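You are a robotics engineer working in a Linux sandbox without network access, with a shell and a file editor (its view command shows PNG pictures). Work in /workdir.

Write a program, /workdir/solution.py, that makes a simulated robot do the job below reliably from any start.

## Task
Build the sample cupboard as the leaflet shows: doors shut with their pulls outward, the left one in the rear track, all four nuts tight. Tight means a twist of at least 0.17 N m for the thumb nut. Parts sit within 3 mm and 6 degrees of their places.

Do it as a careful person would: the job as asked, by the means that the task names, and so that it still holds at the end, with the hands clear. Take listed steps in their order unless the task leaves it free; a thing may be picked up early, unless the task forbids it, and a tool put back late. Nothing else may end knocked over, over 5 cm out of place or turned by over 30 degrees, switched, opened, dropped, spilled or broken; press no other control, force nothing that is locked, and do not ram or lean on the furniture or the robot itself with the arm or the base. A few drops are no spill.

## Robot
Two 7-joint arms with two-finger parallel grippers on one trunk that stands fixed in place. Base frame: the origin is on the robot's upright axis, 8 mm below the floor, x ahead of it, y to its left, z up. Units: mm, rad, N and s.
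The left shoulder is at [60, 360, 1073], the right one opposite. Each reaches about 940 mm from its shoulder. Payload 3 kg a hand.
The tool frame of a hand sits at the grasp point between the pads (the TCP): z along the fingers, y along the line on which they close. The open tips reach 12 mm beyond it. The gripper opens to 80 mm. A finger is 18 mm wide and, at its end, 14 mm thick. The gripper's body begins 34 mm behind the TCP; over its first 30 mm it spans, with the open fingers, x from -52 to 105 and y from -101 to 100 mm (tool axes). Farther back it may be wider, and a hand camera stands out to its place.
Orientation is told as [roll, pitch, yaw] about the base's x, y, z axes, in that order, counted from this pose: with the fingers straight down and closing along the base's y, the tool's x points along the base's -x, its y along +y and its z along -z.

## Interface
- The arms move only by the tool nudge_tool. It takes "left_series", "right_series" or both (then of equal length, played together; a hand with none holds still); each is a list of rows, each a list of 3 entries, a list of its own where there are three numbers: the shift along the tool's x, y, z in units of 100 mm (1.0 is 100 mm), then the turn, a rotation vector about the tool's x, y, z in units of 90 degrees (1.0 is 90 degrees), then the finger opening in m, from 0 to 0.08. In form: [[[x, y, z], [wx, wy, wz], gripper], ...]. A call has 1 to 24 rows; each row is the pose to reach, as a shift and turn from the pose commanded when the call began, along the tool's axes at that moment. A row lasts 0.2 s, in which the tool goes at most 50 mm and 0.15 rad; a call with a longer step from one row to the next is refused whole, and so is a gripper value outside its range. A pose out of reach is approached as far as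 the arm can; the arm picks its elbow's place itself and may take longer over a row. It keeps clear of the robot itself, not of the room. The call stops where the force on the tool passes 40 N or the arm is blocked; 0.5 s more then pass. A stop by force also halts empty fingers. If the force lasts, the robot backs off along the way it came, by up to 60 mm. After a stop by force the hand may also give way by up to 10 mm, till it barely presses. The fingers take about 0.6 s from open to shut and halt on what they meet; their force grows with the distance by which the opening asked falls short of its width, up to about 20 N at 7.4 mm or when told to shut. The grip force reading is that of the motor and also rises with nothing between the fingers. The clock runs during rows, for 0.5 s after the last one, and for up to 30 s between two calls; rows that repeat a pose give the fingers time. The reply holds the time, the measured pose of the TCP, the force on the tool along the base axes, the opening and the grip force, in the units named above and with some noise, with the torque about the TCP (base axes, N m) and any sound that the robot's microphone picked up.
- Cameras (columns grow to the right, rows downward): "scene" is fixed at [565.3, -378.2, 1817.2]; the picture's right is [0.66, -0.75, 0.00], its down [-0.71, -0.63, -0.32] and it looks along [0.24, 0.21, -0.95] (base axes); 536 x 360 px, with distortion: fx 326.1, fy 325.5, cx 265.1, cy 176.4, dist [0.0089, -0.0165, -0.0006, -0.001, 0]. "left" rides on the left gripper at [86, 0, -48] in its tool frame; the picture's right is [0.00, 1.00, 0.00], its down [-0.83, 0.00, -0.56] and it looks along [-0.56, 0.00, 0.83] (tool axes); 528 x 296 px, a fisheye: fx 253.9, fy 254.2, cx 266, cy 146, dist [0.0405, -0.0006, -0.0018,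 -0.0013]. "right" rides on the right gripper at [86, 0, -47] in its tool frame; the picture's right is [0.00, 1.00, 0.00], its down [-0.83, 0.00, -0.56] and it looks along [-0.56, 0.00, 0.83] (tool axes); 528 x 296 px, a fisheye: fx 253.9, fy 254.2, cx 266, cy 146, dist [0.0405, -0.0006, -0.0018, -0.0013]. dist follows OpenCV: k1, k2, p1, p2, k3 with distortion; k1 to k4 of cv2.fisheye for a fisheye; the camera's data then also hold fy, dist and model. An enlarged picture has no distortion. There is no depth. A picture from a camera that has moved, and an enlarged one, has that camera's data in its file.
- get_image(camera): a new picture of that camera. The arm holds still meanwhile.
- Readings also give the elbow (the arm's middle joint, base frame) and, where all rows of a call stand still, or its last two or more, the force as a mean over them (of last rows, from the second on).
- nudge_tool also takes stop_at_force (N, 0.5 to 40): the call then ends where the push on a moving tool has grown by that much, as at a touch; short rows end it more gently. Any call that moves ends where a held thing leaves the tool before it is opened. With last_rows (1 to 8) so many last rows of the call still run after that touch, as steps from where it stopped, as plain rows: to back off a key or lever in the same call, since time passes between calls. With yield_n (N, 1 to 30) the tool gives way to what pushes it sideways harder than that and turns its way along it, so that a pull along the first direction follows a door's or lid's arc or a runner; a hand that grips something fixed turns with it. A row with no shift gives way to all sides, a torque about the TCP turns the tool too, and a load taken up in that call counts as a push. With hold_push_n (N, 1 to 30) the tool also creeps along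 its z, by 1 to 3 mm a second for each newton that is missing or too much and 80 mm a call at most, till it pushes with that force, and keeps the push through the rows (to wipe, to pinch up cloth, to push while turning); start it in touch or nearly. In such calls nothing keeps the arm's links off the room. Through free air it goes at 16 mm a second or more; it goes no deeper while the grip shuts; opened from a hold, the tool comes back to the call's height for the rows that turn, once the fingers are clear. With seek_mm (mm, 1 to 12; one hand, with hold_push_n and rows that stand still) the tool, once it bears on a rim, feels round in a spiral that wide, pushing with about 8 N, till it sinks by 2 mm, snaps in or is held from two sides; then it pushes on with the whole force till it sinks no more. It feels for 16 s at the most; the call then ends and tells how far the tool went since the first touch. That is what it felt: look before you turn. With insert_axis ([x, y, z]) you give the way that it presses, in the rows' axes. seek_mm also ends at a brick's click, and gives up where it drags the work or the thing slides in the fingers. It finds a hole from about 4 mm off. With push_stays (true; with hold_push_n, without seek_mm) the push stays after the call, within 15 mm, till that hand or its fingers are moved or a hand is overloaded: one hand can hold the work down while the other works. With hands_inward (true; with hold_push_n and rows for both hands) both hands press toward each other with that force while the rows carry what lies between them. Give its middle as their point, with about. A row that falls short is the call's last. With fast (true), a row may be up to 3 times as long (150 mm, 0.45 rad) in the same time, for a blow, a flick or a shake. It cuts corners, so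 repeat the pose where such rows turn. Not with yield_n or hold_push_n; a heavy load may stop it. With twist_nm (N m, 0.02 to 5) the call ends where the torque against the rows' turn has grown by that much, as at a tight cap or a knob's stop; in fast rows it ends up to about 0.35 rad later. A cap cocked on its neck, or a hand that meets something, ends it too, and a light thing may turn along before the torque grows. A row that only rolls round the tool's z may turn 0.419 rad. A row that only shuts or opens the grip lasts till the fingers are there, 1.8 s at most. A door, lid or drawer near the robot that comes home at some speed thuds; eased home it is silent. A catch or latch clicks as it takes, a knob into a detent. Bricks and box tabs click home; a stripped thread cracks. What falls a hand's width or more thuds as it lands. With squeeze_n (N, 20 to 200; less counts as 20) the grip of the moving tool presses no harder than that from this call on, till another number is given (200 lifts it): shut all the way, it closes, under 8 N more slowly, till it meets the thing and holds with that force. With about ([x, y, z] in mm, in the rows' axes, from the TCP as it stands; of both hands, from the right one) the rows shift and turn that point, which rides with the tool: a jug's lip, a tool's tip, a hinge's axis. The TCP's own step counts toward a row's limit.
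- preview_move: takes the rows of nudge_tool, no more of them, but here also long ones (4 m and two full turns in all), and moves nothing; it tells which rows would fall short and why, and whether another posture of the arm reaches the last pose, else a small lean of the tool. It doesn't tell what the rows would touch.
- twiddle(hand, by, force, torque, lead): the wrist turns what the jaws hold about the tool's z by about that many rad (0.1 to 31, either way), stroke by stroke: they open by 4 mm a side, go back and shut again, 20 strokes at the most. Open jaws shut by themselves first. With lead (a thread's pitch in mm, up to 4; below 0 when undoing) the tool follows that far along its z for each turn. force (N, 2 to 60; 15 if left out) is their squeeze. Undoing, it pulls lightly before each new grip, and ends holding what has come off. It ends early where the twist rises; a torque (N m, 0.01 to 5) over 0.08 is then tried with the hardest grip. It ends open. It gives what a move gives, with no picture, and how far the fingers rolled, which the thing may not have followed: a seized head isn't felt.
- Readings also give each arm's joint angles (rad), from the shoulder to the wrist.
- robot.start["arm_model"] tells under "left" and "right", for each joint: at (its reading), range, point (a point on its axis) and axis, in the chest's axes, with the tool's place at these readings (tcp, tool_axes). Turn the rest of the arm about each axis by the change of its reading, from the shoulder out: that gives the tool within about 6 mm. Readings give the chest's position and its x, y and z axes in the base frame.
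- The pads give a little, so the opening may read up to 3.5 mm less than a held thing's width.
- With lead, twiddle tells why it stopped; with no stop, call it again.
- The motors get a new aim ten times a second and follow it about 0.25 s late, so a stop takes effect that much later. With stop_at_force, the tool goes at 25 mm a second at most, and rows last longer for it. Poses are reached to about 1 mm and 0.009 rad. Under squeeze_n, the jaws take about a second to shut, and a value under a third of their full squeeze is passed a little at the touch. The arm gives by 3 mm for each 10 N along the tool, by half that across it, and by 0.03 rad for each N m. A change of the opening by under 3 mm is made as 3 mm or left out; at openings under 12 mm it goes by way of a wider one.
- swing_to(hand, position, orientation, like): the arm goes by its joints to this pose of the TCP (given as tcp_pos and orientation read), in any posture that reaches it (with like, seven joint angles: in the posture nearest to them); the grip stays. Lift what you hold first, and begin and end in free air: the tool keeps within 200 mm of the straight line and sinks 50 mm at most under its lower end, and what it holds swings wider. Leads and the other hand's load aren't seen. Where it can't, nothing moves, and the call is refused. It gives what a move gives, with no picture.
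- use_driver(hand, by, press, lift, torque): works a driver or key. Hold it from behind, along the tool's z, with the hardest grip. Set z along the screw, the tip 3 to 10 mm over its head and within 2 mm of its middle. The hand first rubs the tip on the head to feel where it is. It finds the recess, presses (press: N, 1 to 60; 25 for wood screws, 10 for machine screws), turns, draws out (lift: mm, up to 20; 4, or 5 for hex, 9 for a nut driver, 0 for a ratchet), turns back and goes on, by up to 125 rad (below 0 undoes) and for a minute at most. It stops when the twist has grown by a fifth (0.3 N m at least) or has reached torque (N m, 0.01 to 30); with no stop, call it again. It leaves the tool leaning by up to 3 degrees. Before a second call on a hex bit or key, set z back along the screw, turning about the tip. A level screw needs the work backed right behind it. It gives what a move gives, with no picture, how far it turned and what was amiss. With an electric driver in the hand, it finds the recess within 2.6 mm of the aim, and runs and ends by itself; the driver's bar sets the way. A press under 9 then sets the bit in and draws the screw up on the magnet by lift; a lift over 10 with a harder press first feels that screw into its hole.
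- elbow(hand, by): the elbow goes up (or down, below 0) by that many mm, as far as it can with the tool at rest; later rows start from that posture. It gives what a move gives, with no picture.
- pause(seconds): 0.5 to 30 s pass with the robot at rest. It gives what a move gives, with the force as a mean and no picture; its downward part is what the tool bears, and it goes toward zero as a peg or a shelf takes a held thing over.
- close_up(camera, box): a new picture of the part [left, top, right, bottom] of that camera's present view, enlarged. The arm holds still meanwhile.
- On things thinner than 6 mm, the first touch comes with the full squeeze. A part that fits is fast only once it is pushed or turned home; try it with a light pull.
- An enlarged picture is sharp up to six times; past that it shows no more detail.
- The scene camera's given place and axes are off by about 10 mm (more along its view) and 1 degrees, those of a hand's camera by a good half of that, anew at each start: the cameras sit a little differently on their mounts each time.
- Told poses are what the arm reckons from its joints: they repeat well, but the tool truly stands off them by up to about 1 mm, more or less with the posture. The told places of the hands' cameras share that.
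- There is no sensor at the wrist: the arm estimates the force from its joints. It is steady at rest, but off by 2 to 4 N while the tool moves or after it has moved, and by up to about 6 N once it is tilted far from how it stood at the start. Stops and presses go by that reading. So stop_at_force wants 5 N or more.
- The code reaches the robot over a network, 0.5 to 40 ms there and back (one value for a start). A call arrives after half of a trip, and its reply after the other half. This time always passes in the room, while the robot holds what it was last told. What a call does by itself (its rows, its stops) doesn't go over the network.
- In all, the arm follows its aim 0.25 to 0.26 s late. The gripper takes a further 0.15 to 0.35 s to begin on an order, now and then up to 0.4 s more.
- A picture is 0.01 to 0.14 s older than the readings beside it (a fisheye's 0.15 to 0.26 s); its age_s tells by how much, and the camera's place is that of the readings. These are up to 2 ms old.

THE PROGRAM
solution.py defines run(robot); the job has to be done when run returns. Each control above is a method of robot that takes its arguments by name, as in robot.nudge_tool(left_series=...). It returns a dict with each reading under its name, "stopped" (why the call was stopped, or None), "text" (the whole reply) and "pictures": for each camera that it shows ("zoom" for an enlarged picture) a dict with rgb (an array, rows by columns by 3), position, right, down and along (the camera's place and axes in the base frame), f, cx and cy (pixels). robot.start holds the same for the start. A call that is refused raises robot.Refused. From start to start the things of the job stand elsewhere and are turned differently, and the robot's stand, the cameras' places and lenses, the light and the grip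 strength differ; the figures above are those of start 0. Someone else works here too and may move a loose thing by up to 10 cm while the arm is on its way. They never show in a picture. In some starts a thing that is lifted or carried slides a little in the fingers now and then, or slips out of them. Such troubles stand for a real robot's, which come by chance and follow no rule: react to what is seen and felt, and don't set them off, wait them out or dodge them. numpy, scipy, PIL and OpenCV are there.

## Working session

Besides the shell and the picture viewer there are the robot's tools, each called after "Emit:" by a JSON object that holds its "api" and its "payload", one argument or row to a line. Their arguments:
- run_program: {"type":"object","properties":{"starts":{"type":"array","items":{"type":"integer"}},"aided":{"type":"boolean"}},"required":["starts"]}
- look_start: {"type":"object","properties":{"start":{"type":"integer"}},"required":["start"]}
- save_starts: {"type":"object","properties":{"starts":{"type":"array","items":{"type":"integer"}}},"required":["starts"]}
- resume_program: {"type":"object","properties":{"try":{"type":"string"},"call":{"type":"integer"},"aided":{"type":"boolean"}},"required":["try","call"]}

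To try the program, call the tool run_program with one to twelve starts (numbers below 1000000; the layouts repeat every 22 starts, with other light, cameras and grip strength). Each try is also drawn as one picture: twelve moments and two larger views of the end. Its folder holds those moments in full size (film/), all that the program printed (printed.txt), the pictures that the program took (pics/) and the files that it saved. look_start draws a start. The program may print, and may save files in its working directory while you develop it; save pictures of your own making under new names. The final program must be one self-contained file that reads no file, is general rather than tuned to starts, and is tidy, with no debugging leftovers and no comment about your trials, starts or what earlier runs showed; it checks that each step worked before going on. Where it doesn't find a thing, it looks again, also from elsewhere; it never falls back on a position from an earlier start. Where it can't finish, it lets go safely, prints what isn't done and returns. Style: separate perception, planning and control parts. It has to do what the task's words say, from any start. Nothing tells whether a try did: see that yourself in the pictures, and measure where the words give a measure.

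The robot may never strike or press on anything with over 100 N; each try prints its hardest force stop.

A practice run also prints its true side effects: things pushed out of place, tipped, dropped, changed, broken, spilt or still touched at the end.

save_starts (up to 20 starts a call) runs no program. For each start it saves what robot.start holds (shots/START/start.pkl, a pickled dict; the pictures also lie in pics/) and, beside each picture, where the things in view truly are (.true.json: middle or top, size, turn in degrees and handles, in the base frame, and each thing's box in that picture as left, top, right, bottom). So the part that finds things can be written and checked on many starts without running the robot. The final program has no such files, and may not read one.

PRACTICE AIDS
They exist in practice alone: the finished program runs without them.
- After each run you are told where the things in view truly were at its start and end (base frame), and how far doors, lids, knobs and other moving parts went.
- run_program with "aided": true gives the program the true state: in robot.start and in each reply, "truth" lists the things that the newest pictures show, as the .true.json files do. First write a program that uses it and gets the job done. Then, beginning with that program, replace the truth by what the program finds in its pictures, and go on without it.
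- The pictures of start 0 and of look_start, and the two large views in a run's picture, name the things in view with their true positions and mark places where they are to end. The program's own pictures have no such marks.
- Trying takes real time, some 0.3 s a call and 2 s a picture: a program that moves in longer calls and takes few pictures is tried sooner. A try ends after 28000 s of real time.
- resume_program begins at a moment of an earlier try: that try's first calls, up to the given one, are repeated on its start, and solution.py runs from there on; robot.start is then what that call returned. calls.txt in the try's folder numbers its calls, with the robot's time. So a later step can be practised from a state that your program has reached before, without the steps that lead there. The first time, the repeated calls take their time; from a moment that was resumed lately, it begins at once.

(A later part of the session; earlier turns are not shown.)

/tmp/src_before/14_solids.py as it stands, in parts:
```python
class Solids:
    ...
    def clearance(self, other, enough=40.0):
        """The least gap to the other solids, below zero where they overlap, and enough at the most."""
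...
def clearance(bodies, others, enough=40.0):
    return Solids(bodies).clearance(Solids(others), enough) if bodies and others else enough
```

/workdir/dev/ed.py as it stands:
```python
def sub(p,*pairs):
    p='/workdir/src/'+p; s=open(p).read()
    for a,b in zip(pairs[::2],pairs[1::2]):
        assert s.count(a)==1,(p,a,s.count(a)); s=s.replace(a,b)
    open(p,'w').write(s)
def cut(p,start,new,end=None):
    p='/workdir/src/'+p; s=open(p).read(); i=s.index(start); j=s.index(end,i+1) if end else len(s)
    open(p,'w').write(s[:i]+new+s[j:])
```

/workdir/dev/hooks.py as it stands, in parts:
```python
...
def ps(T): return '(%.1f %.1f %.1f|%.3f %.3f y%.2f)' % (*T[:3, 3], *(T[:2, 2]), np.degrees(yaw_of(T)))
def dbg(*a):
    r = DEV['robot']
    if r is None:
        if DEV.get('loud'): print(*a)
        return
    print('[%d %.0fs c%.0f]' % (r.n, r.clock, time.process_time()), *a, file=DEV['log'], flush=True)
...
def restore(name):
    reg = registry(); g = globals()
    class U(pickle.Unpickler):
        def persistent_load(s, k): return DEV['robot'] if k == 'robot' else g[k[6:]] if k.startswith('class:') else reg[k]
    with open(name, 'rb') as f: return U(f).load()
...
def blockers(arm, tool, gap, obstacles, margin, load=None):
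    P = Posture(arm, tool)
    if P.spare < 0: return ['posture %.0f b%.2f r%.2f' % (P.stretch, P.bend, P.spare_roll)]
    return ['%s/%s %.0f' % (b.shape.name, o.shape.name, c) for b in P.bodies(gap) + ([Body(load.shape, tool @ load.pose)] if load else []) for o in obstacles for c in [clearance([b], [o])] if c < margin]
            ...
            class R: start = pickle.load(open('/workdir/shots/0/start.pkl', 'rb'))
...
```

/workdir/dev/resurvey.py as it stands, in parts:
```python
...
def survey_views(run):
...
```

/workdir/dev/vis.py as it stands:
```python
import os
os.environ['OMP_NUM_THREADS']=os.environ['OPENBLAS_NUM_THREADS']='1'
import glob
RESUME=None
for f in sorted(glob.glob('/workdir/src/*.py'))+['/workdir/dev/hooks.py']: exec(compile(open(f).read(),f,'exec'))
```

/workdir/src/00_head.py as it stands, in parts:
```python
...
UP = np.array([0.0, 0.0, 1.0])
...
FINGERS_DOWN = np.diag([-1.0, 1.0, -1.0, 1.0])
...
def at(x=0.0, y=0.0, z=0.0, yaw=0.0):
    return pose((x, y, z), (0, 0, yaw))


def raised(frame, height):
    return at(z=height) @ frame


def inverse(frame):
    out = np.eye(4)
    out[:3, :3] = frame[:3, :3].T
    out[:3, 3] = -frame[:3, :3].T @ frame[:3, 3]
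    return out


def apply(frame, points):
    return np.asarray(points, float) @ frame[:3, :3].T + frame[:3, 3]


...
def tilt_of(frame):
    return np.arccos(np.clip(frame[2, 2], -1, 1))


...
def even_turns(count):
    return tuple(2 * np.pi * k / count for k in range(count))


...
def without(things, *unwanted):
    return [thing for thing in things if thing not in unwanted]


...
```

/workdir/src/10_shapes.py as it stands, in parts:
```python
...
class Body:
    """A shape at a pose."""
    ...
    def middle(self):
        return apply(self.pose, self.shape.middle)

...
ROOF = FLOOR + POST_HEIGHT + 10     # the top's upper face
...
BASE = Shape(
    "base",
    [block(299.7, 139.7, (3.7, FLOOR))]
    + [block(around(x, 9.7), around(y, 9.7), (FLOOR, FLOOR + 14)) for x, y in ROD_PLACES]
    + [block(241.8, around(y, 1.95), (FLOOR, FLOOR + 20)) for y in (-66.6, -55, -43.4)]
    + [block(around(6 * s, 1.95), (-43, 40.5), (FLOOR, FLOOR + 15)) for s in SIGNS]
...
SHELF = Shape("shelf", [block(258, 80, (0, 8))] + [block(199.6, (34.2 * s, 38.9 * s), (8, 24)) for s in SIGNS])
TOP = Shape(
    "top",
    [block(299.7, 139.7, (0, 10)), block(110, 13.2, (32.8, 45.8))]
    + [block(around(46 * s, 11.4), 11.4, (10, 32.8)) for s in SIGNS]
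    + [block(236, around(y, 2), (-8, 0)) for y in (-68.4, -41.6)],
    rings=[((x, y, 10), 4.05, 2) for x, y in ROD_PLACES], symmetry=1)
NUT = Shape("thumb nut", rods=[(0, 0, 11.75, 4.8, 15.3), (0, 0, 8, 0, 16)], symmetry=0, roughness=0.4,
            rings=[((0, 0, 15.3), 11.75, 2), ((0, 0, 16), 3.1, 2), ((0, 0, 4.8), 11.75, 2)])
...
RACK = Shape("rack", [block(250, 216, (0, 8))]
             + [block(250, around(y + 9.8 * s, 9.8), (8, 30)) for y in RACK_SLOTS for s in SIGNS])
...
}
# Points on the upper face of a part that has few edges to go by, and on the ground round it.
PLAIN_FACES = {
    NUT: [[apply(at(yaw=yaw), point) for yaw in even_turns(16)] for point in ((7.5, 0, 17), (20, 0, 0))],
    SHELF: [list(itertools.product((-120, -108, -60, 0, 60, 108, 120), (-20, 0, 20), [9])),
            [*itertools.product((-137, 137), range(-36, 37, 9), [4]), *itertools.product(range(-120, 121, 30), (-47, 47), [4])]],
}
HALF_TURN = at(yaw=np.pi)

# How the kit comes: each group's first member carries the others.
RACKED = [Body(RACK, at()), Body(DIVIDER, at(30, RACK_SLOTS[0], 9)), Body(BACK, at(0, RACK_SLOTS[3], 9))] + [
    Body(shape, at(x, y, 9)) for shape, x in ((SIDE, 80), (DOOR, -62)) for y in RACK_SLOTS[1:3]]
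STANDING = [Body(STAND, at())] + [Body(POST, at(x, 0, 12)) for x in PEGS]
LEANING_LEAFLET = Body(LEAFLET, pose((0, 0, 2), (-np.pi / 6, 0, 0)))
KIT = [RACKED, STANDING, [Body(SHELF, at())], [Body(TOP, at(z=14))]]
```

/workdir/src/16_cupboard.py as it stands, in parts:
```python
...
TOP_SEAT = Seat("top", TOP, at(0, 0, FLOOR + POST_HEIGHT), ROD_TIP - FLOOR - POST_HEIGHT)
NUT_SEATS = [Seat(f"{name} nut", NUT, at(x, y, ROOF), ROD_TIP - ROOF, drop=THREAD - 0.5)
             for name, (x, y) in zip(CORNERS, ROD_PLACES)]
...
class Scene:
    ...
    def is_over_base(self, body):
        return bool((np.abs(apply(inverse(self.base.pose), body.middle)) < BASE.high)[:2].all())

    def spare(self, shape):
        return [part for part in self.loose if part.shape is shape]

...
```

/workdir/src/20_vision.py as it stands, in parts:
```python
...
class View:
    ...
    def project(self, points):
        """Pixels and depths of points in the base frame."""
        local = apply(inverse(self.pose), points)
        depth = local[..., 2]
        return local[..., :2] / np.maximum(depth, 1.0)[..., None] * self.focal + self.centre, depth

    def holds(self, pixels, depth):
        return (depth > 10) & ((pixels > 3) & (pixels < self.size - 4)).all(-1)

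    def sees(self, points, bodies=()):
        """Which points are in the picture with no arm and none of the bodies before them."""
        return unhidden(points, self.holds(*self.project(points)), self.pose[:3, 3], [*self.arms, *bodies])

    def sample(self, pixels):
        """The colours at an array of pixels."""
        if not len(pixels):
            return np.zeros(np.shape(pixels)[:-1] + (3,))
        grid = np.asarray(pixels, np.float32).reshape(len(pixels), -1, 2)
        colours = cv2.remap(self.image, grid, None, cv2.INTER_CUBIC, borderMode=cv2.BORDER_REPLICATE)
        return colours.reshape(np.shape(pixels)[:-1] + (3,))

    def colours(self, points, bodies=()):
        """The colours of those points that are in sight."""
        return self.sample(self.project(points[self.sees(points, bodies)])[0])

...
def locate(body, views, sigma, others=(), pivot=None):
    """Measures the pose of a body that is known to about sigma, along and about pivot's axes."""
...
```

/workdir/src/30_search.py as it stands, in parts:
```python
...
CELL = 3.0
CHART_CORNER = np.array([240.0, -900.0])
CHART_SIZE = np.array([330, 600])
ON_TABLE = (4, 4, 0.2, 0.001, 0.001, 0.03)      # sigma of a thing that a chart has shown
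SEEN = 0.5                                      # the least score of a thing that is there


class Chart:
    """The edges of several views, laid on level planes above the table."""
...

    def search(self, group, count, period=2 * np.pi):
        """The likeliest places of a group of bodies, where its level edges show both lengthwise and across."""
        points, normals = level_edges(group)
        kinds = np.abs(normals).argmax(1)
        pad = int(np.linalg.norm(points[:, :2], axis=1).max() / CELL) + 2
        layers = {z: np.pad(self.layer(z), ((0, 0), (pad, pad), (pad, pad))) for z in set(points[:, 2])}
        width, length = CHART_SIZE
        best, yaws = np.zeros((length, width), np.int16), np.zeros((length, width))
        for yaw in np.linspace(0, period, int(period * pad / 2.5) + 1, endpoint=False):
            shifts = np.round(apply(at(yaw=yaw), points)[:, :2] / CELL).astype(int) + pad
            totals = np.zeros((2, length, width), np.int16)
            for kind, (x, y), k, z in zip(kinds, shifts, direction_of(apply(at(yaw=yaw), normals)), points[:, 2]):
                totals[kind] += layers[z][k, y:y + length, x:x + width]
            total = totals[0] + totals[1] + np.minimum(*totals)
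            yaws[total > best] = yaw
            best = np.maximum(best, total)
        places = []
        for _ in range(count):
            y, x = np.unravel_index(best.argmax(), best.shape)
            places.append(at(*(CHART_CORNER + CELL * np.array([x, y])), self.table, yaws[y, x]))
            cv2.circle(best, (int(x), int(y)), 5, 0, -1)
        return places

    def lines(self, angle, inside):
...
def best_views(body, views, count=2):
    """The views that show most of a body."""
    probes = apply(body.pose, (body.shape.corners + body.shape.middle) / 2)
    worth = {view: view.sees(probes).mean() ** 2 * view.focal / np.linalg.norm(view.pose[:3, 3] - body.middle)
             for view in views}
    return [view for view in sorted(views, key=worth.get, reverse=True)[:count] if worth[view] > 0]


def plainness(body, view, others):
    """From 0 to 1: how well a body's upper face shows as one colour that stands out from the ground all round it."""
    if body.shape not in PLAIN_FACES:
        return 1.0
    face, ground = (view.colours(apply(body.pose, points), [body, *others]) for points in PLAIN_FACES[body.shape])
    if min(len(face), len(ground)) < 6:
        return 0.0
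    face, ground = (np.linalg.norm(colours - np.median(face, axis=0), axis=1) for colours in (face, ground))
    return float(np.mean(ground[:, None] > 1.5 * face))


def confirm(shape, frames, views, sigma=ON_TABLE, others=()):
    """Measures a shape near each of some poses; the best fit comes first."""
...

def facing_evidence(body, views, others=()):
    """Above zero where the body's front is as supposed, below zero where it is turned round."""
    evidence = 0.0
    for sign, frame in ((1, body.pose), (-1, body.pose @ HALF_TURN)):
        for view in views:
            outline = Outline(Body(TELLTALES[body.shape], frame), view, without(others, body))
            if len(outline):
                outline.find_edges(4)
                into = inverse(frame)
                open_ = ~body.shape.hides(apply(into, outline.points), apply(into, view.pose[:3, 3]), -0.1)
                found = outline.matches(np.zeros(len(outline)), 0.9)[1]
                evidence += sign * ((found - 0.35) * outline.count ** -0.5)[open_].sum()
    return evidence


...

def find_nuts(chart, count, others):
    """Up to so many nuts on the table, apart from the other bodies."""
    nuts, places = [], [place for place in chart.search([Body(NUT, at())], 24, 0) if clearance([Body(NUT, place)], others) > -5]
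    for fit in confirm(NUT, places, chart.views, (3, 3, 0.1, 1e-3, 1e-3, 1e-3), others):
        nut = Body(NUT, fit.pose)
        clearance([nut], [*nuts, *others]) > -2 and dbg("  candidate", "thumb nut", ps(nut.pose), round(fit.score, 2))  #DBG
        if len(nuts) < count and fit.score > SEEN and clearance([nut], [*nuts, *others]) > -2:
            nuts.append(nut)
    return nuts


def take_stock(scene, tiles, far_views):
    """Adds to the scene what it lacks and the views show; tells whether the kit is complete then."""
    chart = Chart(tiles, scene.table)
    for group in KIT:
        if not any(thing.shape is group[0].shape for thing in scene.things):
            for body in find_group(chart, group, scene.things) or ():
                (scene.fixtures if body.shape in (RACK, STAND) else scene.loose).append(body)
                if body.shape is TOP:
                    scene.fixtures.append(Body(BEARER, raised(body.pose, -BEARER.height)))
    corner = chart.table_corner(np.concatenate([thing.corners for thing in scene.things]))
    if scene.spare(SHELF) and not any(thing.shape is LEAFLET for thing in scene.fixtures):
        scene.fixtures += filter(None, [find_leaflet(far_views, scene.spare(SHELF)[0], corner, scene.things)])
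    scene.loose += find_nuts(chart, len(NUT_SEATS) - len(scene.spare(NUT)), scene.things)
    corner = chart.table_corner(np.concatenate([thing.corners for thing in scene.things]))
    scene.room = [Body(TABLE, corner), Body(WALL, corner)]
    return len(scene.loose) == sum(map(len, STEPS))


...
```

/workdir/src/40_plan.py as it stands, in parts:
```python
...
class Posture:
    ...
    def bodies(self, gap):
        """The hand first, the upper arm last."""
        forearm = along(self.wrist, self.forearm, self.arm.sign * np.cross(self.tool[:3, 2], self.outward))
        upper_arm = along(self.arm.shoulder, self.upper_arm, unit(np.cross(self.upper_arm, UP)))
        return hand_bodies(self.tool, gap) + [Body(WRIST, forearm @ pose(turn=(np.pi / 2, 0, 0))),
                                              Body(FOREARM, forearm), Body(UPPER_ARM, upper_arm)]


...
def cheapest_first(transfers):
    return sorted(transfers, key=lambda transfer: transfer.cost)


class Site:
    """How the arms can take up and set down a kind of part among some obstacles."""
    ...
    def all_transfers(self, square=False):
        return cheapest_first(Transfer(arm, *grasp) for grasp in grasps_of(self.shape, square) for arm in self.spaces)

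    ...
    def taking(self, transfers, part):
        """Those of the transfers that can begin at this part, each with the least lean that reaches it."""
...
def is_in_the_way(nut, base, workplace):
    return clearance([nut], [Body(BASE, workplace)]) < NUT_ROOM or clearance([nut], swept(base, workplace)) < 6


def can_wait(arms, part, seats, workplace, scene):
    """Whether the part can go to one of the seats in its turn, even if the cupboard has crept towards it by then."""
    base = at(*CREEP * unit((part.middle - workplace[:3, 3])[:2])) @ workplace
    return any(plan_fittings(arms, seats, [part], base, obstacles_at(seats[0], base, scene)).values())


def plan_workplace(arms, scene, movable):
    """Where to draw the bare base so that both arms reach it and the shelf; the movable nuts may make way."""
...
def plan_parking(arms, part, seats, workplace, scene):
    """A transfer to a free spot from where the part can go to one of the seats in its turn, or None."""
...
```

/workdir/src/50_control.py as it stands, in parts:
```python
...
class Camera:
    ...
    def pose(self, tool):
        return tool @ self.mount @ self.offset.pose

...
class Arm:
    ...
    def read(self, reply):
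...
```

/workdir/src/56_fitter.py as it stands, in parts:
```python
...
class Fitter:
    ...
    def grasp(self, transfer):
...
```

```bash
cd /workdir && cat > dev/nutstat.py <<'E'
import sys; A=sys.argv[1:]; sys.argv=sys.argv[:1]
exec(open('/workdir/dev/resurvey.py').read())
for run in A:
    job,looks,truth=survey_views(run); tiles=[v for vs in looks for v in vs[:-1]]; sc=job.scene
    others=[t for t in sc.things if t.shape is not NUT]; chart=Chart(tiles,sc.table)
    places=[p for p in chart.search([Body(NUT,at())],24,0) if clearance([Body(NUT,p)],others)>-5]
    out=[]; seen=[]
    for fit in confirm(NUT,places,tiles,(3,3,0.1,1e-3,1e-3,1e-3),others):
        b=Body(NUT,fit.pose)
        if clearance([b],seen+others)<-2 or len(seen)>5: continue
        seen.append(b); r=[]
        for v in best_views(b,tiles)[:1]:
            f,g=(v.colours(apply(b.pose,p),[b,*others]) for p in PLAIN_FACES[NUT])
            if len(f) and len(g): f,g=np.median(f,0),np.median(g,0); r.append('%d/%d'%(100*(f@(1,0,-.6))/(g@(1,0,-.6)),100*(f@(1,0,-.8))/(g@(1,0,-.8))))
        out.append('%d:%s'%(100*fit.score,','.join(r)))
    print(run[-3:],len(places),*out,flush=True)
E
R=$(cd runs; ls -d 016_* 018_* 024_start139); python3 dev/nutstat.py $(echo "$R" | awk 'NR%2') > /tmp/o1 2>&1 & python3 dev/nutstat.py $(echo "$R" | awk 'NR%2==0') > /tmp/o2 2>&1; wait; sort /tmp/o1 /tmp/o2 | head -40
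```

```text
132 17 89:30/22 80:26/19 78:24/18 76:27/22 35:74/76 34:75/78
133 15 88:30/22 87:33/25 86:33/26 85:37/28 30:115/129 25:85/84
134 19 89:22/16 87:24/18 85:24/17 85:24/18 25:81/81 25:81/77
135 18 90:36/26 88:30/22 88:31/23 85:37/28 42:61/58 40:47/43
136 17 86:29/18 84:32/20 79:22/16 75:35/23 39:90/104 35:91/105
137 16 88:32/19 68:26/17 68:30/19 64:37/21 33:81/85 25:84/83
138 20 80:28/14 77:22/11 77:31/14 75:27/13 37:52/59 22:81/79
139 17 83:20/15 83:30/20 81:29/20 79:27/18 75:95/108 46:75/96
139 18 84:30/20 83:21/15 82:29/20 77:27/19 44:76/97 32:99/108
140 17 88:29/21 77:28/20 66:27/20 61:26/21 51:52/58 34:52/48
141 16 85:28/19 85:29/21 79:23/16 78:21/14 32:77/76 28:79/78
142 18 86:23/14 83:25/15 81:24/15 78:22/16 40:74/91 38:80/85
143 16 88:27/21 87:28/21 80:27/22 76:27/21 56:52/57 47:101/113
144 17 87:18/11 86:18/11 85:21/14 84:22/12 30:79/78 23:96/100
145 18 87:27/17 87:30/18 87:25/16 86:30/18 26:92/81 24:79/77
146 17 86:43/25 85:29/17 84:36/22 82:51/30 33:76/76 30:79/79
147 19 88:16/10 87:23/12 84:30/16 83:23/13 31:73/77 27:93/93
148 18 86:32/21 81:48/33 78:41/28 77:25/17 24:97/105 19:83/81
149 20 79:40/19 78:47/20 75:22/8 73:24/8 40:71/97 25:87/94
150 19 71:24/20 63:28/19 62:25/16 60:23/18 45:63/76 26:80/79
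151 17 84:32/25 82:32/24 82:24/18 80:32/23 29:69/71 28:74/74
152 18 90:19/13 90:20/13 89:21/12 87:21/12 42:79/105 37:73/80
153 21 85:33/20 84:28/17 81:29/17 77:36/21 39:107/148 29:72/73
```

```bash
cd /workdir && cp -r src /tmp/src_before_nuts && cat dev/ed.py && cat > /tmp/e.py <<'E'
exec(open('/workdir/dev/ed.py').read())
sub('10_shapes.py', '''# Points on the upper face of a part that has few edges to go by, and on the ground round it.
PLAIN_FACES = {
    NUT: [[apply(at(yaw=yaw), point) for yaw in even_turns(16)] for point in ((7.5, 0, 17), (20, 0, 0))],
    SHELF: [list(itertools.product((-120, -108, -60, 0, 60, 108, 120), (-20, 0, 20), [9])),
            [*itertools.product((-137, 137), range(-36, 37, 9), [4]), *itertools.product(range(-120, 121, 30), (-47, 47), [4])]],
}
HALF_TURN = at(yaw=np.pi)
''', '''HALF_TURN = at(yaw=np.pi)

# A nut rests upright, on its side or upside down; its footing is the point under the knob's middle.
NUT_RESTS = [at(z=level) @ pose(turn=(0, k * np.pi / 2, 0)) @ at(z=-10) for k, level in enumerate((10, 11.75, 6))]


def rest_of(frame):
    """The way of resting into which a nut settles from that pose."""
    return NUT_RESTS[round(tilt_of(frame) / (np.pi / 2))]


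def footing(frame):
    return frame @ inverse(rest_of(frame))

''')
sub('30_search.py', '''SEEN = 0.5                                      # the least score of a thing that is there
''', '''SEEN = 0.5                                      # the least score of a thing that is there
WARMTH = np.array([1.0, 0.0, -0.7])             # weighs red, green and blue
DULL = 0.55                                     # a nut has less than this share of its ground's warmth
''', '''    def search(self, group, count, period=2 * np.pi):''', '''    def _peaks(self, rates, yaws, count):
        """The places of the best cells, some way apart."""
        places = []
        for _ in range(count):
            y, x = np.unravel_index(rates.argmax(), rates.shape)
            places.append(at(*(CHART_CORNER + CELL * np.array([x, y])), self.table, yaws[y, x]))
            cv2.circle(rates, (int(x), int(y)), 5, 0, -1)
        return places

    def search(self, group, count):''', '''np.linspace(0, period, int(period * pad / 2.5) + 1, endpoint=False):''', '''even_turns(int(2 * np.pi * pad / 2.5) + 1):''',
'''        places = []
        for _ in range(count):
            y, x = np.unravel_index(best.argmax(), best.shape)
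            places.append(at(*(CHART_CORNER + CELL * np.array([x, y])), self.table, yaws[y, x]))
            cv2.circle(best, (int(x), int(y)), 5, 0, -1)
        return places
''', '''        return self._peaks(best, yaws, count)

    def dull_spots(self, count):
        """The likeliest places of a nut: spots of its size that lack the warm colour round them."""
        x, y = CHART_CORNER[:, None, None] + CELL * np.array(np.meshgrid(*map(np.arange, CHART_SIZE)))
        best = np.zeros(x.shape)
        for view in self.views:
            pixels, depth = view.project(np.dstack([x, y, np.full(x.shape, self.table + 10)]))
            warmth = np.uint8((view.sample(pixels) @ WARMTH).clip(0, 255))
            dull = np.float32(warmth < DULL * cv2.medianBlur(warmth, 21))
            spots = cv2.GaussianBlur(dull, (0, 0), 2.5) - cv2.GaussianBlur(dull, (0, 0), 6)
            best = np.maximum(best, spots * view.holds(pixels, depth))
        return self._peaks(best, 0 * best, count)
''')
cut('30_search.py','def plainness(','''def plainness(shelf, view, others):
    """From 0 to 1: how well the shelf's face shows as one colour that stands out from the ground all round it."""
    face = list(itertools.product((-120, -108, -60, 0, 60, 108, 120), (-20, 0, 20), [9]))
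    ground = [*itertools.product((-137, 137), range(-36, 37, 9), [4]), *itertools.product(range(-120, 121, 30), (-47, 47), [4])]
    face, ground = (view.colours(apply(shelf.pose, points), [shelf, *others]) for points in (face, ground))
    if min(len(face), len(ground)) < 6:
        return 0.0
    face, ground = (np.linalg.norm(colours - np.median(face, axis=0), axis=1) for colours in (face, ground))
    return float(np.mean(ground[:, None] > 1.5 * face))


def dullness(nut, view, others):
    """From 0 to 1: how well a nut's knob shows duller than the ground all round it."""
    def warmth(frame, *rings):
        points = np.concatenate([apply(frame @ at(yaw=yaw), rings) for yaw in even_turns(16)])
        return view.colours(points, [nut, *others]) @ WARMTH

    knob, ground = warmth(nut.pose, (7.5, 0, 17), (12.7, 0, 10), (10, 0, 3.9)), warmth(footing(nut.pose), (20, 0, 0))
    return float(np.mean(knob < DULL * ground[:, None])) if min(len(knob), len(ground)) >= 5 else 0.0


# Parts with few edges to go by have to pass a test of their colour too.
COLOUR_TESTS = {SHELF: plainness, NUT: dullness}


def confirm(shape, frames, views, sigma=ON_TABLE, others=(), rest=at()):
    """Measures a shape that rests so near each of some poses; the best fit comes first."""
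    fits = []
    for frame in frames:
        body = Body(shape, frame @ rest)
        chosen = best_views(body, views)
        fit = locate(body, chosen, sigma, others, frame)
        if shape in COLOUR_TESTS:
            fit.score *= max((COLOUR_TESTS[shape](Body(shape, fit.pose), view, others) for view in chosen), default=0.0)
        fits.append(fit)
    return sorted(fits, key=lambda fit: -fit.score)


def fit_nut(place, views, others):
    """Measures a nut with its footing near a place, whichever way it rests."""
    def resting(rest, turns):
        sigma = (3, 3, 0.3, 1e-3, 1e-3, 0.25 if turns > 1 else 1e-3)
        return confirm(NUT, [place @ at(yaw=yaw) for yaw in even_turns(turns)], views, sigma, others, rest)[0]

    standing = resting(NUT_RESTS[0], 1)
    if standing.score > SEEN + 0.2:
        return standing
    fallen = max(resting(NUT_RESTS[1], 8), resting(NUT_RESTS[2], 1), key=lambda fit: fit.score)
    dbg("  rests", ps(place), round(standing.score, 2), round(fallen.score, 2), round(tilt_of(fallen.pose), 1))  #DBG
    return fallen if fallen.score > standing.score + 0.05 else standing


''','def facing_evidence(')
cut('30_search.py','def find_nuts(','''def find_nuts(views, floor, count, others):
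    """Up to so many nuts on a body's lowest plate, apart from the other bodies."""
    chart = Chart(views, apply(floor.pose, floor.shape.blocks[0, 1])[2])
    places = (place for place in chart.dull_spots(150)
              if floor.spans(place[:3, 3]) and clearance([Body(NUT, place)], others) > -7
              and any(view.sees(place[None, :3, 3] + 10 * UP, others)[0] for view in views))
    nuts = []
    for place in itertools.islice(places, 2 * count + 2):
        if len(nuts) < count and clearance([Body(NUT, place)], nuts) > -7:
            fit = fit_nut(place, views, [*others, *nuts])
            dbg("  candidate", "thumb nut", ps(fit.pose), round(fit.score, 2))  #DBG
            if fit.score > SEEN and clearance([Body(NUT, fit.pose)], [*others, *nuts]) > -3:
                nuts.append(Body(NUT, fit.pose))
    return nuts


''','def take_stock(')
E
echo
```

```text
def sub(p,*pairs):
    p='/workdir/src/'+p; s=open(p).read()
    for a,b in zip(pairs[::2],pairs[1::2]):
        assert s.count(a)==1,(p,a,s.count(a)); s=s.replace(a,b)
    open(p,'w').write(s)
def cut(p,start,new,end=None):
    p='/workdir/src/'+p; s=open(p).read(); i=s.index(start); j=s.index(end,i+1) if end else len(s)
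    open(p,'w').write(s[:i]+new+s[j:])
```

```bash
cd /workdir && python3 - <<'E'
s=open('/tmp/e.py').read()
i=s.index("cut('30_search.py','def find_nuts(")
s=s[:i]+r'''
cut('30_search.py','def find_nuts(',"""def find_nuts(chart, count, others, within):
    \"\"\"Up to so many nuts at places that pass the test within, apart from the other bodies.\"\"\"
    places = (place for place in chart.dull_spots(150)
              if within(place[:3, 3]) and clearance([Body(NUT, place)], others) > -7
              and any(view.sees(place[None, :3, 3] + 10 * UP, others)[0] for view in chart.views))
    nuts = []
    for place in itertools.islice(places, 2 * count + 2):
        if len(nuts) < count and clearance([Body(NUT, place)], nuts) > -7:
            fit = fit_nut(place, chart.views, [*others, *nuts])
            dbg("  candidate", "thumb nut", ps(fit.pose), round(fit.score, 2))  #DBG
            if fit.score > SEEN and clearance([Body(NUT, fit.pose)], [*others, *nuts]) > -3:
                nuts.append(Body(NUT, fit.pose))
    return nuts


def find_stray_nut(scene, views, others):
    \"\"\"A list with a nut that lies on the table or on a plate; an empty one if none is seen.\"\"\"
    for floor in [scene.room[0], *(thing for thing in others if thing.shape in (TOP, BASE, SHELF, RACK))]:
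        level = max(scene.table, apply(floor.pose, floor.shape.blocks[0, 1])[2])
        if nuts := find_nuts(Chart(views, level), 1, others, floor.spans):
            return nuts
    return []


""",'def take_stock(')
sub('30_search.py',"""len(NUT_SEATS) - len(scene.spare(NUT)), scene.things)
""","""len(NUT_SEATS) - len(scene.spare(NUT)), scene.things,
                             lambda point: np.linalg.norm(point - scene.base.middle) < 500)
""","""        found = find_nuts(chart, 1, others)
        if not found and TOP_SEAT in scene.fitted:
            found = [nut for nut in find_nuts(Chart(views, scene.table + ROOF), 1, others) if scene.is_over_base(nut)]
""","""        found = find_stray_nut(scene, views, others)
""")
sub('10_shapes.py',"""    def carries(self, part):""","""    def spans(self, point):
        \"\"\"Whether the point lies over or under this body.\"\"\"
        point = apply(inverse(self.pose), point)
        return bool(((point > self.shape.low) & (point < self.shape.high))[:2].all())

    def carries(self, part):""")
sub('16_cupboard.py',"bool((np.abs(apply(inverse(self.base.pose), body.middle)) < BASE.high)[:2].all())","self.base.spans(body.middle)")
'''
open('/tmp/e.py','w').write(s)
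E
python3 /tmp/e.py && cat > dev/nutstat.py <<'E'
import sys; A=sys.argv[1:]; sys.argv=sys.argv[:1]
exec(open('/workdir/dev/resurvey.py').read())
for run in A:
    job,looks,truth=survey_views(run); tiles=[v for vs in looks for v in vs[:-1]]; sc=job.scene
    others=[t for t in sc.things if t.shape is not NUT]; chart=Chart(tiles,sc.table); R={}
    pk=chart._peaks
    def peaks(r,y,c): R['r']=r.copy(); return pk(r,y,c)
    chart._peaks=peaks; out=[]; t0=time.time(); fn=fit_nut
    def fit_nut(place,*a):
        f=fn(place,*a); x,y=np.int32((place[:2,3]-CHART_CORNER)/CELL+.5); out.append('%d:%d(%d%s)'%(100*R['r'][y,x],100*f.score,np.linalg.norm((f.pose-place)[:2,3]),'' if tilt_of(f.pose)<.3 else 'L')); return f
    nuts=find_nuts(chart,5,others,lambda p: np.linalg.norm(p-sc.base.middle)<500); fit_nut=fn
    print(run[-3:],len(nuts),[int(min(np.linalg.norm(n.middle-m.middle) for m in sc.spare(NUT))+.5) for n in nuts],*out[:8],'%.0fs'%(time.time()-t0),flush=True)
E
R=$(cd runs; ls -d 016_* 018_* 024_start139); python3 dev/nutstat.py $(echo "$R" | awk 'NR%2') > /tmp/o1 2>&1 & python3 dev/nutstat.py $(echo "$R" | awk 'NR%2==0') > /tmp/o2 2>&1; wait; sort /tmp/o1 /tmp/o2 | head -40
```

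```text
132 4 [1, 1, 1, 0] 55:74(2) 55:72(1) 55:75(0) 54:78(1) 49:15(3) 49:20(4) 48:31(14L) 46:30(9L) 4s
133 4 [0, 1, 1, 1] 55:79(1) 55:79(2) 55:79(0) 54:75(1) 51:32(2L) 50:35(1L) 48:22(3) 46:20(0) 4s
134 4 [0, 0, 0, 0] 56:85(0) 56:78(1) 55:80(0) 55:80(0) 49:31(16L) 49:27(13L) 49:17(4) 47:21(8L) 4s
135 4 [0, 0, 0, 0] 55:77(2) 54:79(0) 54:75(1) 54:77(2) 50:15(6) 48:26(2) 48:7(11) 48:21(12L) 4s
136 4 [0, 0, 0, 0] 55:73(2) 55:75(1) 54:72(2) 54:68(0) 44:23(12L) 42:21(9L) 42:10(9) 40:22(1) 4s
137 4 [0, 1, 1, 1] 54:60(1) 54:63(1) 54:64(0) 52:64(2) 45:0(14) 43:1(10) 42:28(13L) 40:1(5) 6s
138 4 [1, 1, 0, 0] 55:73(2) 53:72(1) 53:65(1) 53:70(0) 46:30(10L) 44:16(2) 42:0(10) 42:20(10) 4s
139 4 [0, 0, 0, 0] 55:74(2) 55:74(0) 55:65(1) 54:71(1) 50:21(12L) 47:10(6) 42:10(6) 41:0(7) 5s
139 4 [0, 0, 0, 63] 55:72(0) 55:73(0) 55:72(1) 54:70(1) 50:20(17L) 47:10(3) 42:10(5) 42:0(6) 4s
140 4 [1, 2, 0, 2] 55:77(2) 55:73(2) 54:78(1) 54:73(3) 46:15(16L) 45:19(5L) 45:21(11L) 45:21(4L) 4s
141 4 [1, 1, 0, 1] 55:69(1) 55:71(1) 54:77(0) 54:78(0) 52:27(5) 51:23(9L) 50:33(17L) 50:0(10) 4s
142 4 [0, 0, 0, 0] 55:67(1) 55:76(2) 55:76(2) 54:68(1) 47:20(15L) 46:18(10L) 44:27(10L) 43:15(5) 5s
143 4 [0, 1, 0, 1] 55:82(1) 55:78(1) 55:79(2) 55:71(0) 48:20(8L) 47:20(13L) 45:19(1) 44:20(10L) 4s
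144 4 [0, 0, 0, 0] 55:75(0) 55:77(0) 55:80(1) 55:74(1) 51:26(7L) 49:0(8) 47:0(3) 45:18(6) 4s
145 4 [0, 0, 0, 0] 54:72(1) 54:76(0) 53:78(1) 53:75(0) 51:29(2) 49:24(2) 47:31(13L) 45:36(11L) 4s
146 4 [0, 0, 0, 0] 55:72(2) 54:78(0) 54:74(1) 54:76(1) 43:0(11) 38:0(0) 36:46(10) 32:0(4) 3s
147 4 [0, 0, 0, 0] 55:80(3) 55:74(2) 54:79(0) 54:74(0) 51:37(11L) 47:25(0) 44:0(5) 43:17(10L) 3s
148 4 [0, 0, 0, 0] 55:65(0) 54:73(1) 54:72(0) 54:65(1) 48:7(4L) 47:19(2) 46:23(2) 46:14(7) 5s
149 4 [1, 1, 1, 0] 54:69(2) 54:71(0) 54:66(1) 53:63(2) 51:39(16L) 47:22(2) 42:0(2) 42:23(11L) 5s
150 4 [3, 1, 1, 1] 55:63(3) 55:71(3) 54:64(2) 54:63(1) 51:28(7L) 49:33(1L) 47:20(4) 46:26(8L) 5s
151 4 [0, 0, 0, 0] 55:75(0) 55:73(1) 55:72(0) 54:73(1) 47:25(7L) 47:14(17L) 38:26(10L) 36:6(2) 4s
152 4 [0, 0, 0, 0] 55:81(0) 55:80(1) 55:79(0) 54:79(1) 50:22(9L) 45:22(8L) 43:0(2) 43:17(2) 4s
153 4 [0, 0, 0, 0] 55:78(0) 55:75(1) 55:74(2) 54:68(2) 48:9(11L) 41:16(4) 41:21(6L) 39:17(14L) 5s
```

```bash
cd /workdir && cat > /tmp/e.py <<'E'
exec(open('/workdir/dev/ed.py').read())
sub('30_search.py',"float(np.mean(knob < DULL * ground[:, None])) if","float(np.mean(np.quantile(knob, 0.75) < DULL * ground)) if")
E
python3 /tmp/e.py; R=$(cd runs; ls -d 016_* 018_* 024_start139); python3 dev/nutstat.py $(echo "$R" | awk 'NR%2') > /tmp/o1 2>&1 & python3 dev/nutstat.py $(echo "$R" | awk 'NR%2==0') > /tmp/o2 2>&1; wait; sort /tmp/o1 /tmp/o2 | sed 's/[0-9]*://g; s/([0-9]*)//g' | head -40; cat dev/q7.py; python3 dev/q7.py 024_start135 | cut -c1-220 | head -20; dev/d 024_start135 "aside|workplace"
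```

```text
132 4 [1, 1, 1, 0] 81 84 82 89 21(9L) 22(14L) 19 29(9L) 4s
133 4 [0, 1, 1, 1] 88 88 88 88 31 32(11L) 26 24 4s
134 4 [0, 0, 0, 0] 89 85 88 86 24 30(13L) 22(4L) 25(13L) 4s
135 4 [0, 0, 0, 0] 88 90 85 88 21(9L) 27 12(18L) 24(12L) 4s
136 4 [0, 0, 0, 0] 80 86 86 77 25(12L) 23(9L) 18(16L) 15 3s
137 4 [4, 1, 1, 1] 63(8L) 74 74 72 0 0 31(13L) 0 5s
138 4 [1, 1, 0, 0] 80 79 77 69 26(10L) 20(1L) 0 25 4s
139 4 [0, 0, 0, 0] 81 83 77 82 24(12L) 11 10 0 4s
139 4 [0, 0, 0, 63] 82 83 83 80 24(13L) 11 11 0 4s
140 4 [1, 2, 0, 2] 86 82 88 81 17(8L) 17(18L) 22(11L) 23(4L) 4s
141 4 [1, 1, 0, 1] 81 82 85 88 24 20(14L) 28(17L) 0 4s
142 4 [0, 0, 0, 0] 78 82 83 65 17 17(20L) 26(10L) 15 4s
143 4 [0, 1, 0, 1] 87 84 88 78 15 21(13L) 21(10L) 21(10L) 4s
144 4 [0, 0, 0, 0] 88 86 86 84 25(7L) 0 0 0 4s
145 4 [0, 0, 0, 0] 86 87 87 87 23 26 0 0 4s
146 4 [0, 0, 0, 0] 82 86 85 84 0 0 42 0 3s
147 4 [0, 0, 0, 0] 89 84 87 84 35(9L) 28 0 16(10L) 3s
148 4 [0, 0, 0, 0] 77 86 81 78 7(4L) 22 25 14 4s
149 4 [1, 1, 1, 0] 79 82 77 74 37(7L) 26 0 19(13L) 4s
150 4 [3, 1, 1, 1] 70 78 71 70 27(13L) 33 26 30(8L) 4s
151 4 [0, 0, 0, 0] 82 80 83 84 24(7L) 10 26(10L) 6 4s
152 4 [0, 0, 0, 0] 89 86 91 90 24(9L) 19(8L) 0 18 4s
153 4 [0, 0, 0, 0] 85 83 85 78 8(22L) 15(22L) 19(6L) 19(14L) 4s
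exec(open('/workdir/dev/vis.py').read())
for run in sys.argv[1:]:
    job=restore(sorted(glob.glob('/workdir/runs/%s/job_*.pkl'%run))[-1])['job']; sc=job.scene
    seats=without(next(s for s in STEPS if without(s,*job.done)),*job.done); part=sc.spare(seats[0].shape)[0]
    print(run,seats[0].name,ps(part.pose),ps(inverse(sc.base.pose)@part.pose),'wp',ps(job.workplace),ps(sc.base.pose),'wait',can_wait(job.arms,part,seats,job.workplace,sc),[can_wait(job.arms,part,[s],job.workplace,sc) for s in NUT_SEATS])
    now=Site(job.arms,part.shape,without(sc.obstacles,part)); st=cheapest_first(now.taking(now.all_transfers(),part))
    print(len(st),[(t.arm.side,round(t.cost,1),ps(part.pose@t.pick@FINGERS_DOWN)) for t in st[:4]])
    sp=list(free_spots(sc,part,sc.base.pose)); print(len(sp),[(ps(s),round(c,1),len(list(now.putting(st,s,LOOKOUT)))) for s,c in sp[:3]])
    for t in st[:3]:
        laden=Space(t.arm,now.obstacles,24,Body(NUT,inverse(t.grasp))); print(laden.clear_above(part.pose@t.pick,30) is not None,[blockers(t.arm,raised(part.pose@t.pick,h),24,now.obstacles,11) for h in (30,100,200)])
024_start135 rear right nut (593.9 405.2 731.2|0.000 -0.000 y-0.00) (-195.9 68.7 -0.6|0.000 0.000 y72.99) wp (585.5 196.2 731.2|0.000 0.000 y-74.30) (585.5 197.9 731.8|0.000 0.000 y-72.99) wait False [False, False, False
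0 []
814 [('(556.2 293.5 887.8|0.000 0.000 y-72.99)', 0.0, 0), ('(614.8 102.2 887.8|0.000 0.000 y-72.99)', 0.0, 0), ('(635.0 -285.8 731.2|0.000 0.000 y-72.99)', np.float64(0.2), 0)]
79 aside (576.1 178.6 731.2|0.000 -0.000 y0.00) (613.7 -87.5 731.2|0.000 0.000 y-29.40)
97 aside (558.2 253.1 731.2|0.000 -0.000 y-0.00) (800.0 489.6 731.2|0.000 0.000 y15.60)
114 aside (524.1 366.5 731.2|0.000 -0.000 y-0.00) (788.7 220.1 731.2|0.000 0.000 y-164.40)
133 workplace (697.0 222.6 731.0|0.000 0.000 y-74.40) (585.1 196.7 731.0|0.000 0.000 y-74.40)
```

```bash
cd /workdir && cat > dev/top.py <<'E'
def topview(sc, extra=(), name='/tmp/m.png', k=0.8):
    im=np.full((int(560*k),int(1400*k),3),255,np.uint8)
    P=lambda p: np.int32(np.c_[(750-p[:,1])*k,(1000-p[:,0])*k])
    for b,c in [(b,(0,0,0)) for b in sc.obstacles]+[(b,(0,0,255)) for b in extra]:
        for lo,hi in b.shape.solids:
            cv2.polylines(im,[cv2.convexHull(P(apply(b.pose,list(itertools.product(*zip(lo,hi))))))],True,c,1)
    name and cv2.imwrite(name,im); return im
E
cat > /tmp/t.py <<'E'
exec(open('/workdir/dev/vis.py').read()); exec(open('/workdir/dev/top.py').read())
job=restore(sorted(glob.glob('/workdir/runs/024_start135/job_*.pkl'))[0])['job']; sc=job.scene
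wp=plan_workplace(job.arms,sc,sc.spare(NUT)); print(ps(wp))
for n in sc.spare(NUT):
    now=Site(job.arms,NUT,without(sc.obstacles,n)); st=cheapest_first(now.taking(now.all_transfers(),n))
    print(ps(n.pose),len(st),is_in_the_way(n,sc.base,wp),can_wait(job.arms,n,NUT_SEATS,wp,sc),bool(plan_parking(job.arms,n,NUT_SEATS,wp,sc)))
topview(sc,[Body(BASE,wp)])
E
python3 /tmp/t.py; dev/d 024_start135 "." | sed -n 1,200p | grep -v "candidate\|calibrated" | head -32
```

```text
(585.1 196.7 731.0|0.000 0.000 y-74.40)
(576.1 178.6 731.2|0.000 -0.000 y0.00) 183 True False True
(593.9 405.2 731.2|0.000 -0.000 y-0.00) 0 False False False
(558.2 253.1 731.2|0.000 -0.000 y-0.00) 67 True False True
(524.1 366.5 731.2|0.000 -0.000 y-0.00) 15 True False True
2 swivel left 2 14 14
6 swivel left 2 1 1
41 swivel left 2 8 8
79 aside (576.1 178.6 731.2|0.000 -0.000 y0.00) (613.7 -87.5 731.2|0.000 0.000 y-29.40)
79 take thumb nut left 0.48 (0.3 -0.1 14.0|0.138 -0.057 y-22.50) 2
85 measured thumb nut 0.85 [-0.59 1.16 1.31 -0.49 -0.8 -0.]
89 gripped 23.6 [-1.3 -0.6 2.7]
90 lifted 23.6 [-0.5 -0.6 0.9]
95 sunk 1.2 [-1.6 0.2 0.8] [-0.07 -0.21 0.15]
97 aside (558.2 253.1 731.2|0.000 -0.000 y-0.00) (800.0 489.6 731.2|0.000 0.000 y15.60)
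97 take thumb nut left 1.23 (0.3 0.1 14.0|0.138 0.057 y22.50) 2
101 measured thumb nut 0.86 [-0.49 0.61 0.76 0.5 -1.14 -0.]
105 gripped 24.3 [-1.7 -1.6 1.3]
106 lifted 24.3 [-1.2 0.6 -0.6]
112 sunk 1.0 [-1.8 -0.1 6.8] [-0.1 -0.09 0.17]
114 aside (524.1 366.5 731.2|0.000 -0.000 y-0.00) (788.7 220.1 731.2|0.000 0.000 y-164.40)
114 take thumb nut left 0.81 (0.4 0.0 14.0|0.149 0.000 y0.00) 2
118 measured thumb nut 0.84 [-0.69 0.9 0.96 -0.45 -1.52 0.]
122 gripped 24.1 [-1.2 0.6 2.1]
123 lifted 24.1 [-0.4 -0.9 -0.4]
131 sunk 1.7 [-0.3 -0.8 1.] [0.09 -0.19 0.04]
133 workplace (697.0 222.6 731.0|0.000 0.000 y-74.40) (585.1 196.7 731.0|0.000 0.000 y-74.40)
135 station left 120 2.5 23
137 measured thumb nut 0.79 [1.29 2.01 1.41 -3.14 0.86 0.]
138 measured thumb nut 0.8 [-0.54 -1.5 0.44 6.71 -0.74 0.]
138 take base left 0.28 (0.0 0.0 27.5|0.000 0.000 y90.00) 0
146 measured base 0.86 [0.6 -0.77 0.67 -0.78 -1.65 -0.84]
150 gripped 14.8 [-2.9 1.6 3.]
154 == front left post
154 take corner post left 0.36 (0.4 0.0 116.5|0.149 0.000 y0.00) 0
160 measured corner post 0.79 [-0.95 -0.95 -0.5 -0.85 3.77 -11.35]
164 gripped 26.0 [-1.2 0.3 2.9]
```

View /tmp/m.png

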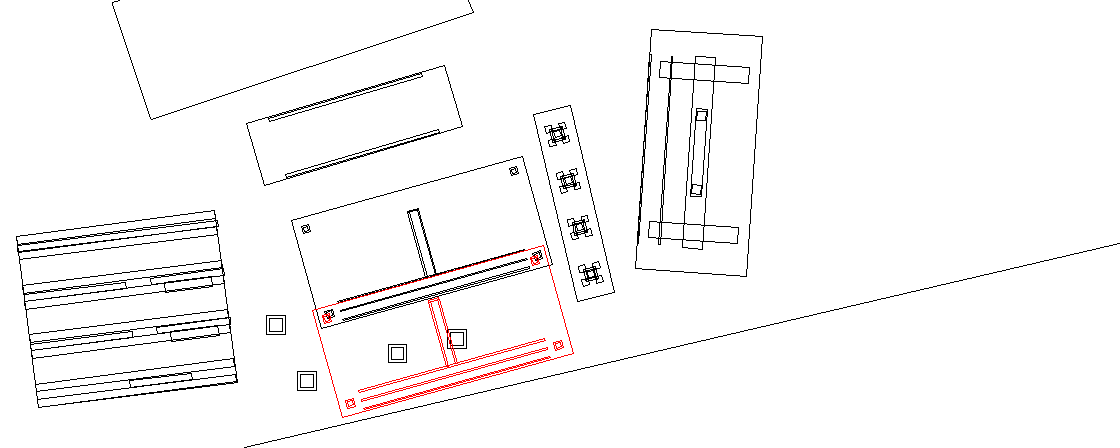

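```bash
cd /workdir && cat > /tmp/t.py <<'E'
exec(open('/workdir/dev/vis.py').read()); exec(open('/workdir/dev/top.py').read())
F=sorted(glob.glob('/workdir/runs/024_start135/job_*.pkl'))
for f in (F[0],F[1],F[-1]):
    job=restore(f)['job']; sc=job.scene; n=min(sc.spare(NUT),key=lambda n:np.hypot(*(n.middle[:2]-(594,405)))); ob=without(sc.obstacles,n); out=[]
    for T in Site(job.arms,NUT,ob).all_transfers():
        a=sum((blockers(T.arm,raised(n.pose@T.grasp,h),42,ob,2) for h in (0,55)),[])
        out.append((-min([9]+[-50 if x.startswith('posture') else float(x.split()[-1]) for x in a]),'%s %s %s'%(T.arm.side,ps(T.grasp@FINGERS_DOWN),a[:4])))
    print(f[-8:]); [print('  ',o[1]) for o in sorted(out)[:5]]
E
python3 /tmp/t.py
```

```text
0079.pkl
   left (0.3 0.3 12.0|0.106 0.106 y45.00) ['fingers/table 2', 'palm/side panel -11', 'camera/base -10', 'palm/side panel -11']
   left (0.3 0.3 14.0|0.106 0.106 y45.00) ['palm/side panel -11', 'camera/base -10', 'palm/side panel -11']
   left (0.3 0.3 16.0|0.106 0.106 y45.00) ['palm/side panel -11', 'camera/base -10', 'palm/side panel -11']
   left (-0.3 -0.7 11.9|-0.113 -0.273 y67.50) ['fingers/table 1', 'palm/base -12', 'camera/base -3', 'palm/base -8']
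   left (-0.3 -0.7 13.9|-0.113 -0.273 y67.50) ['palm/base -12', 'camera/base -3', 'palm/base -8', 'camera/base -1']
0210.pkl
   left (0.0 0.0 12.0|0.000 0.000 y67.50) ['palm/side panel -1', 'camera/base -9', 'wrist/base 2', 'palm/side panel -1']
   left (0.0 0.0 14.0|0.000 0.000 y67.50) ['palm/side panel -1', 'camera/base -9', 'palm/side panel -1', 'camera/base -3']
   left (0.0 0.0 16.0|0.000 0.000 y67.50) ['palm/side panel -1', 'camera/base -9', 'palm/side panel -1', 'camera/base -3']
   left (0.3 0.3 12.0|0.106 0.106 y45.00) ['fingers/table 2', 'palm/side panel -11', 'camera/base -11', 'palm/side panel -11']
   left (0.3 0.3 14.0|0.106 0.106 y45.00) ['palm/side panel -11', 'camera/base -11', 'palm/side panel -11']
1118.pkl
   left (0.0 0.4 14.0|0.000 0.149 y-90.00) ['palm/corner post 1', 'camera/rack 2', 'palm/corner post 1', 'palm/top 2']
   left (0.0 0.4 16.0|0.000 0.149 y-90.00) ['palm/corner post 1', 'palm/corner post 1', 'palm/top 2']
   left (-0.1 0.3 12.0|-0.057 0.138 y-67.50) ['fingers/table 2', 'palm/corner post 1', 'camera/rack -0', 'palm/corner post 0']
   left (-0.1 0.3 14.0|-0.057 0.138 y-67.50) ['palm/corner post 1', 'camera/rack 2', 'palm/corner post 0', 'palm/top 0']
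   left (-0.1 0.3 16.0|-0.057 0.138 y-67.50) ['palm/corner post 1', 'palm/corner post 0', 'palm/top -0']
```

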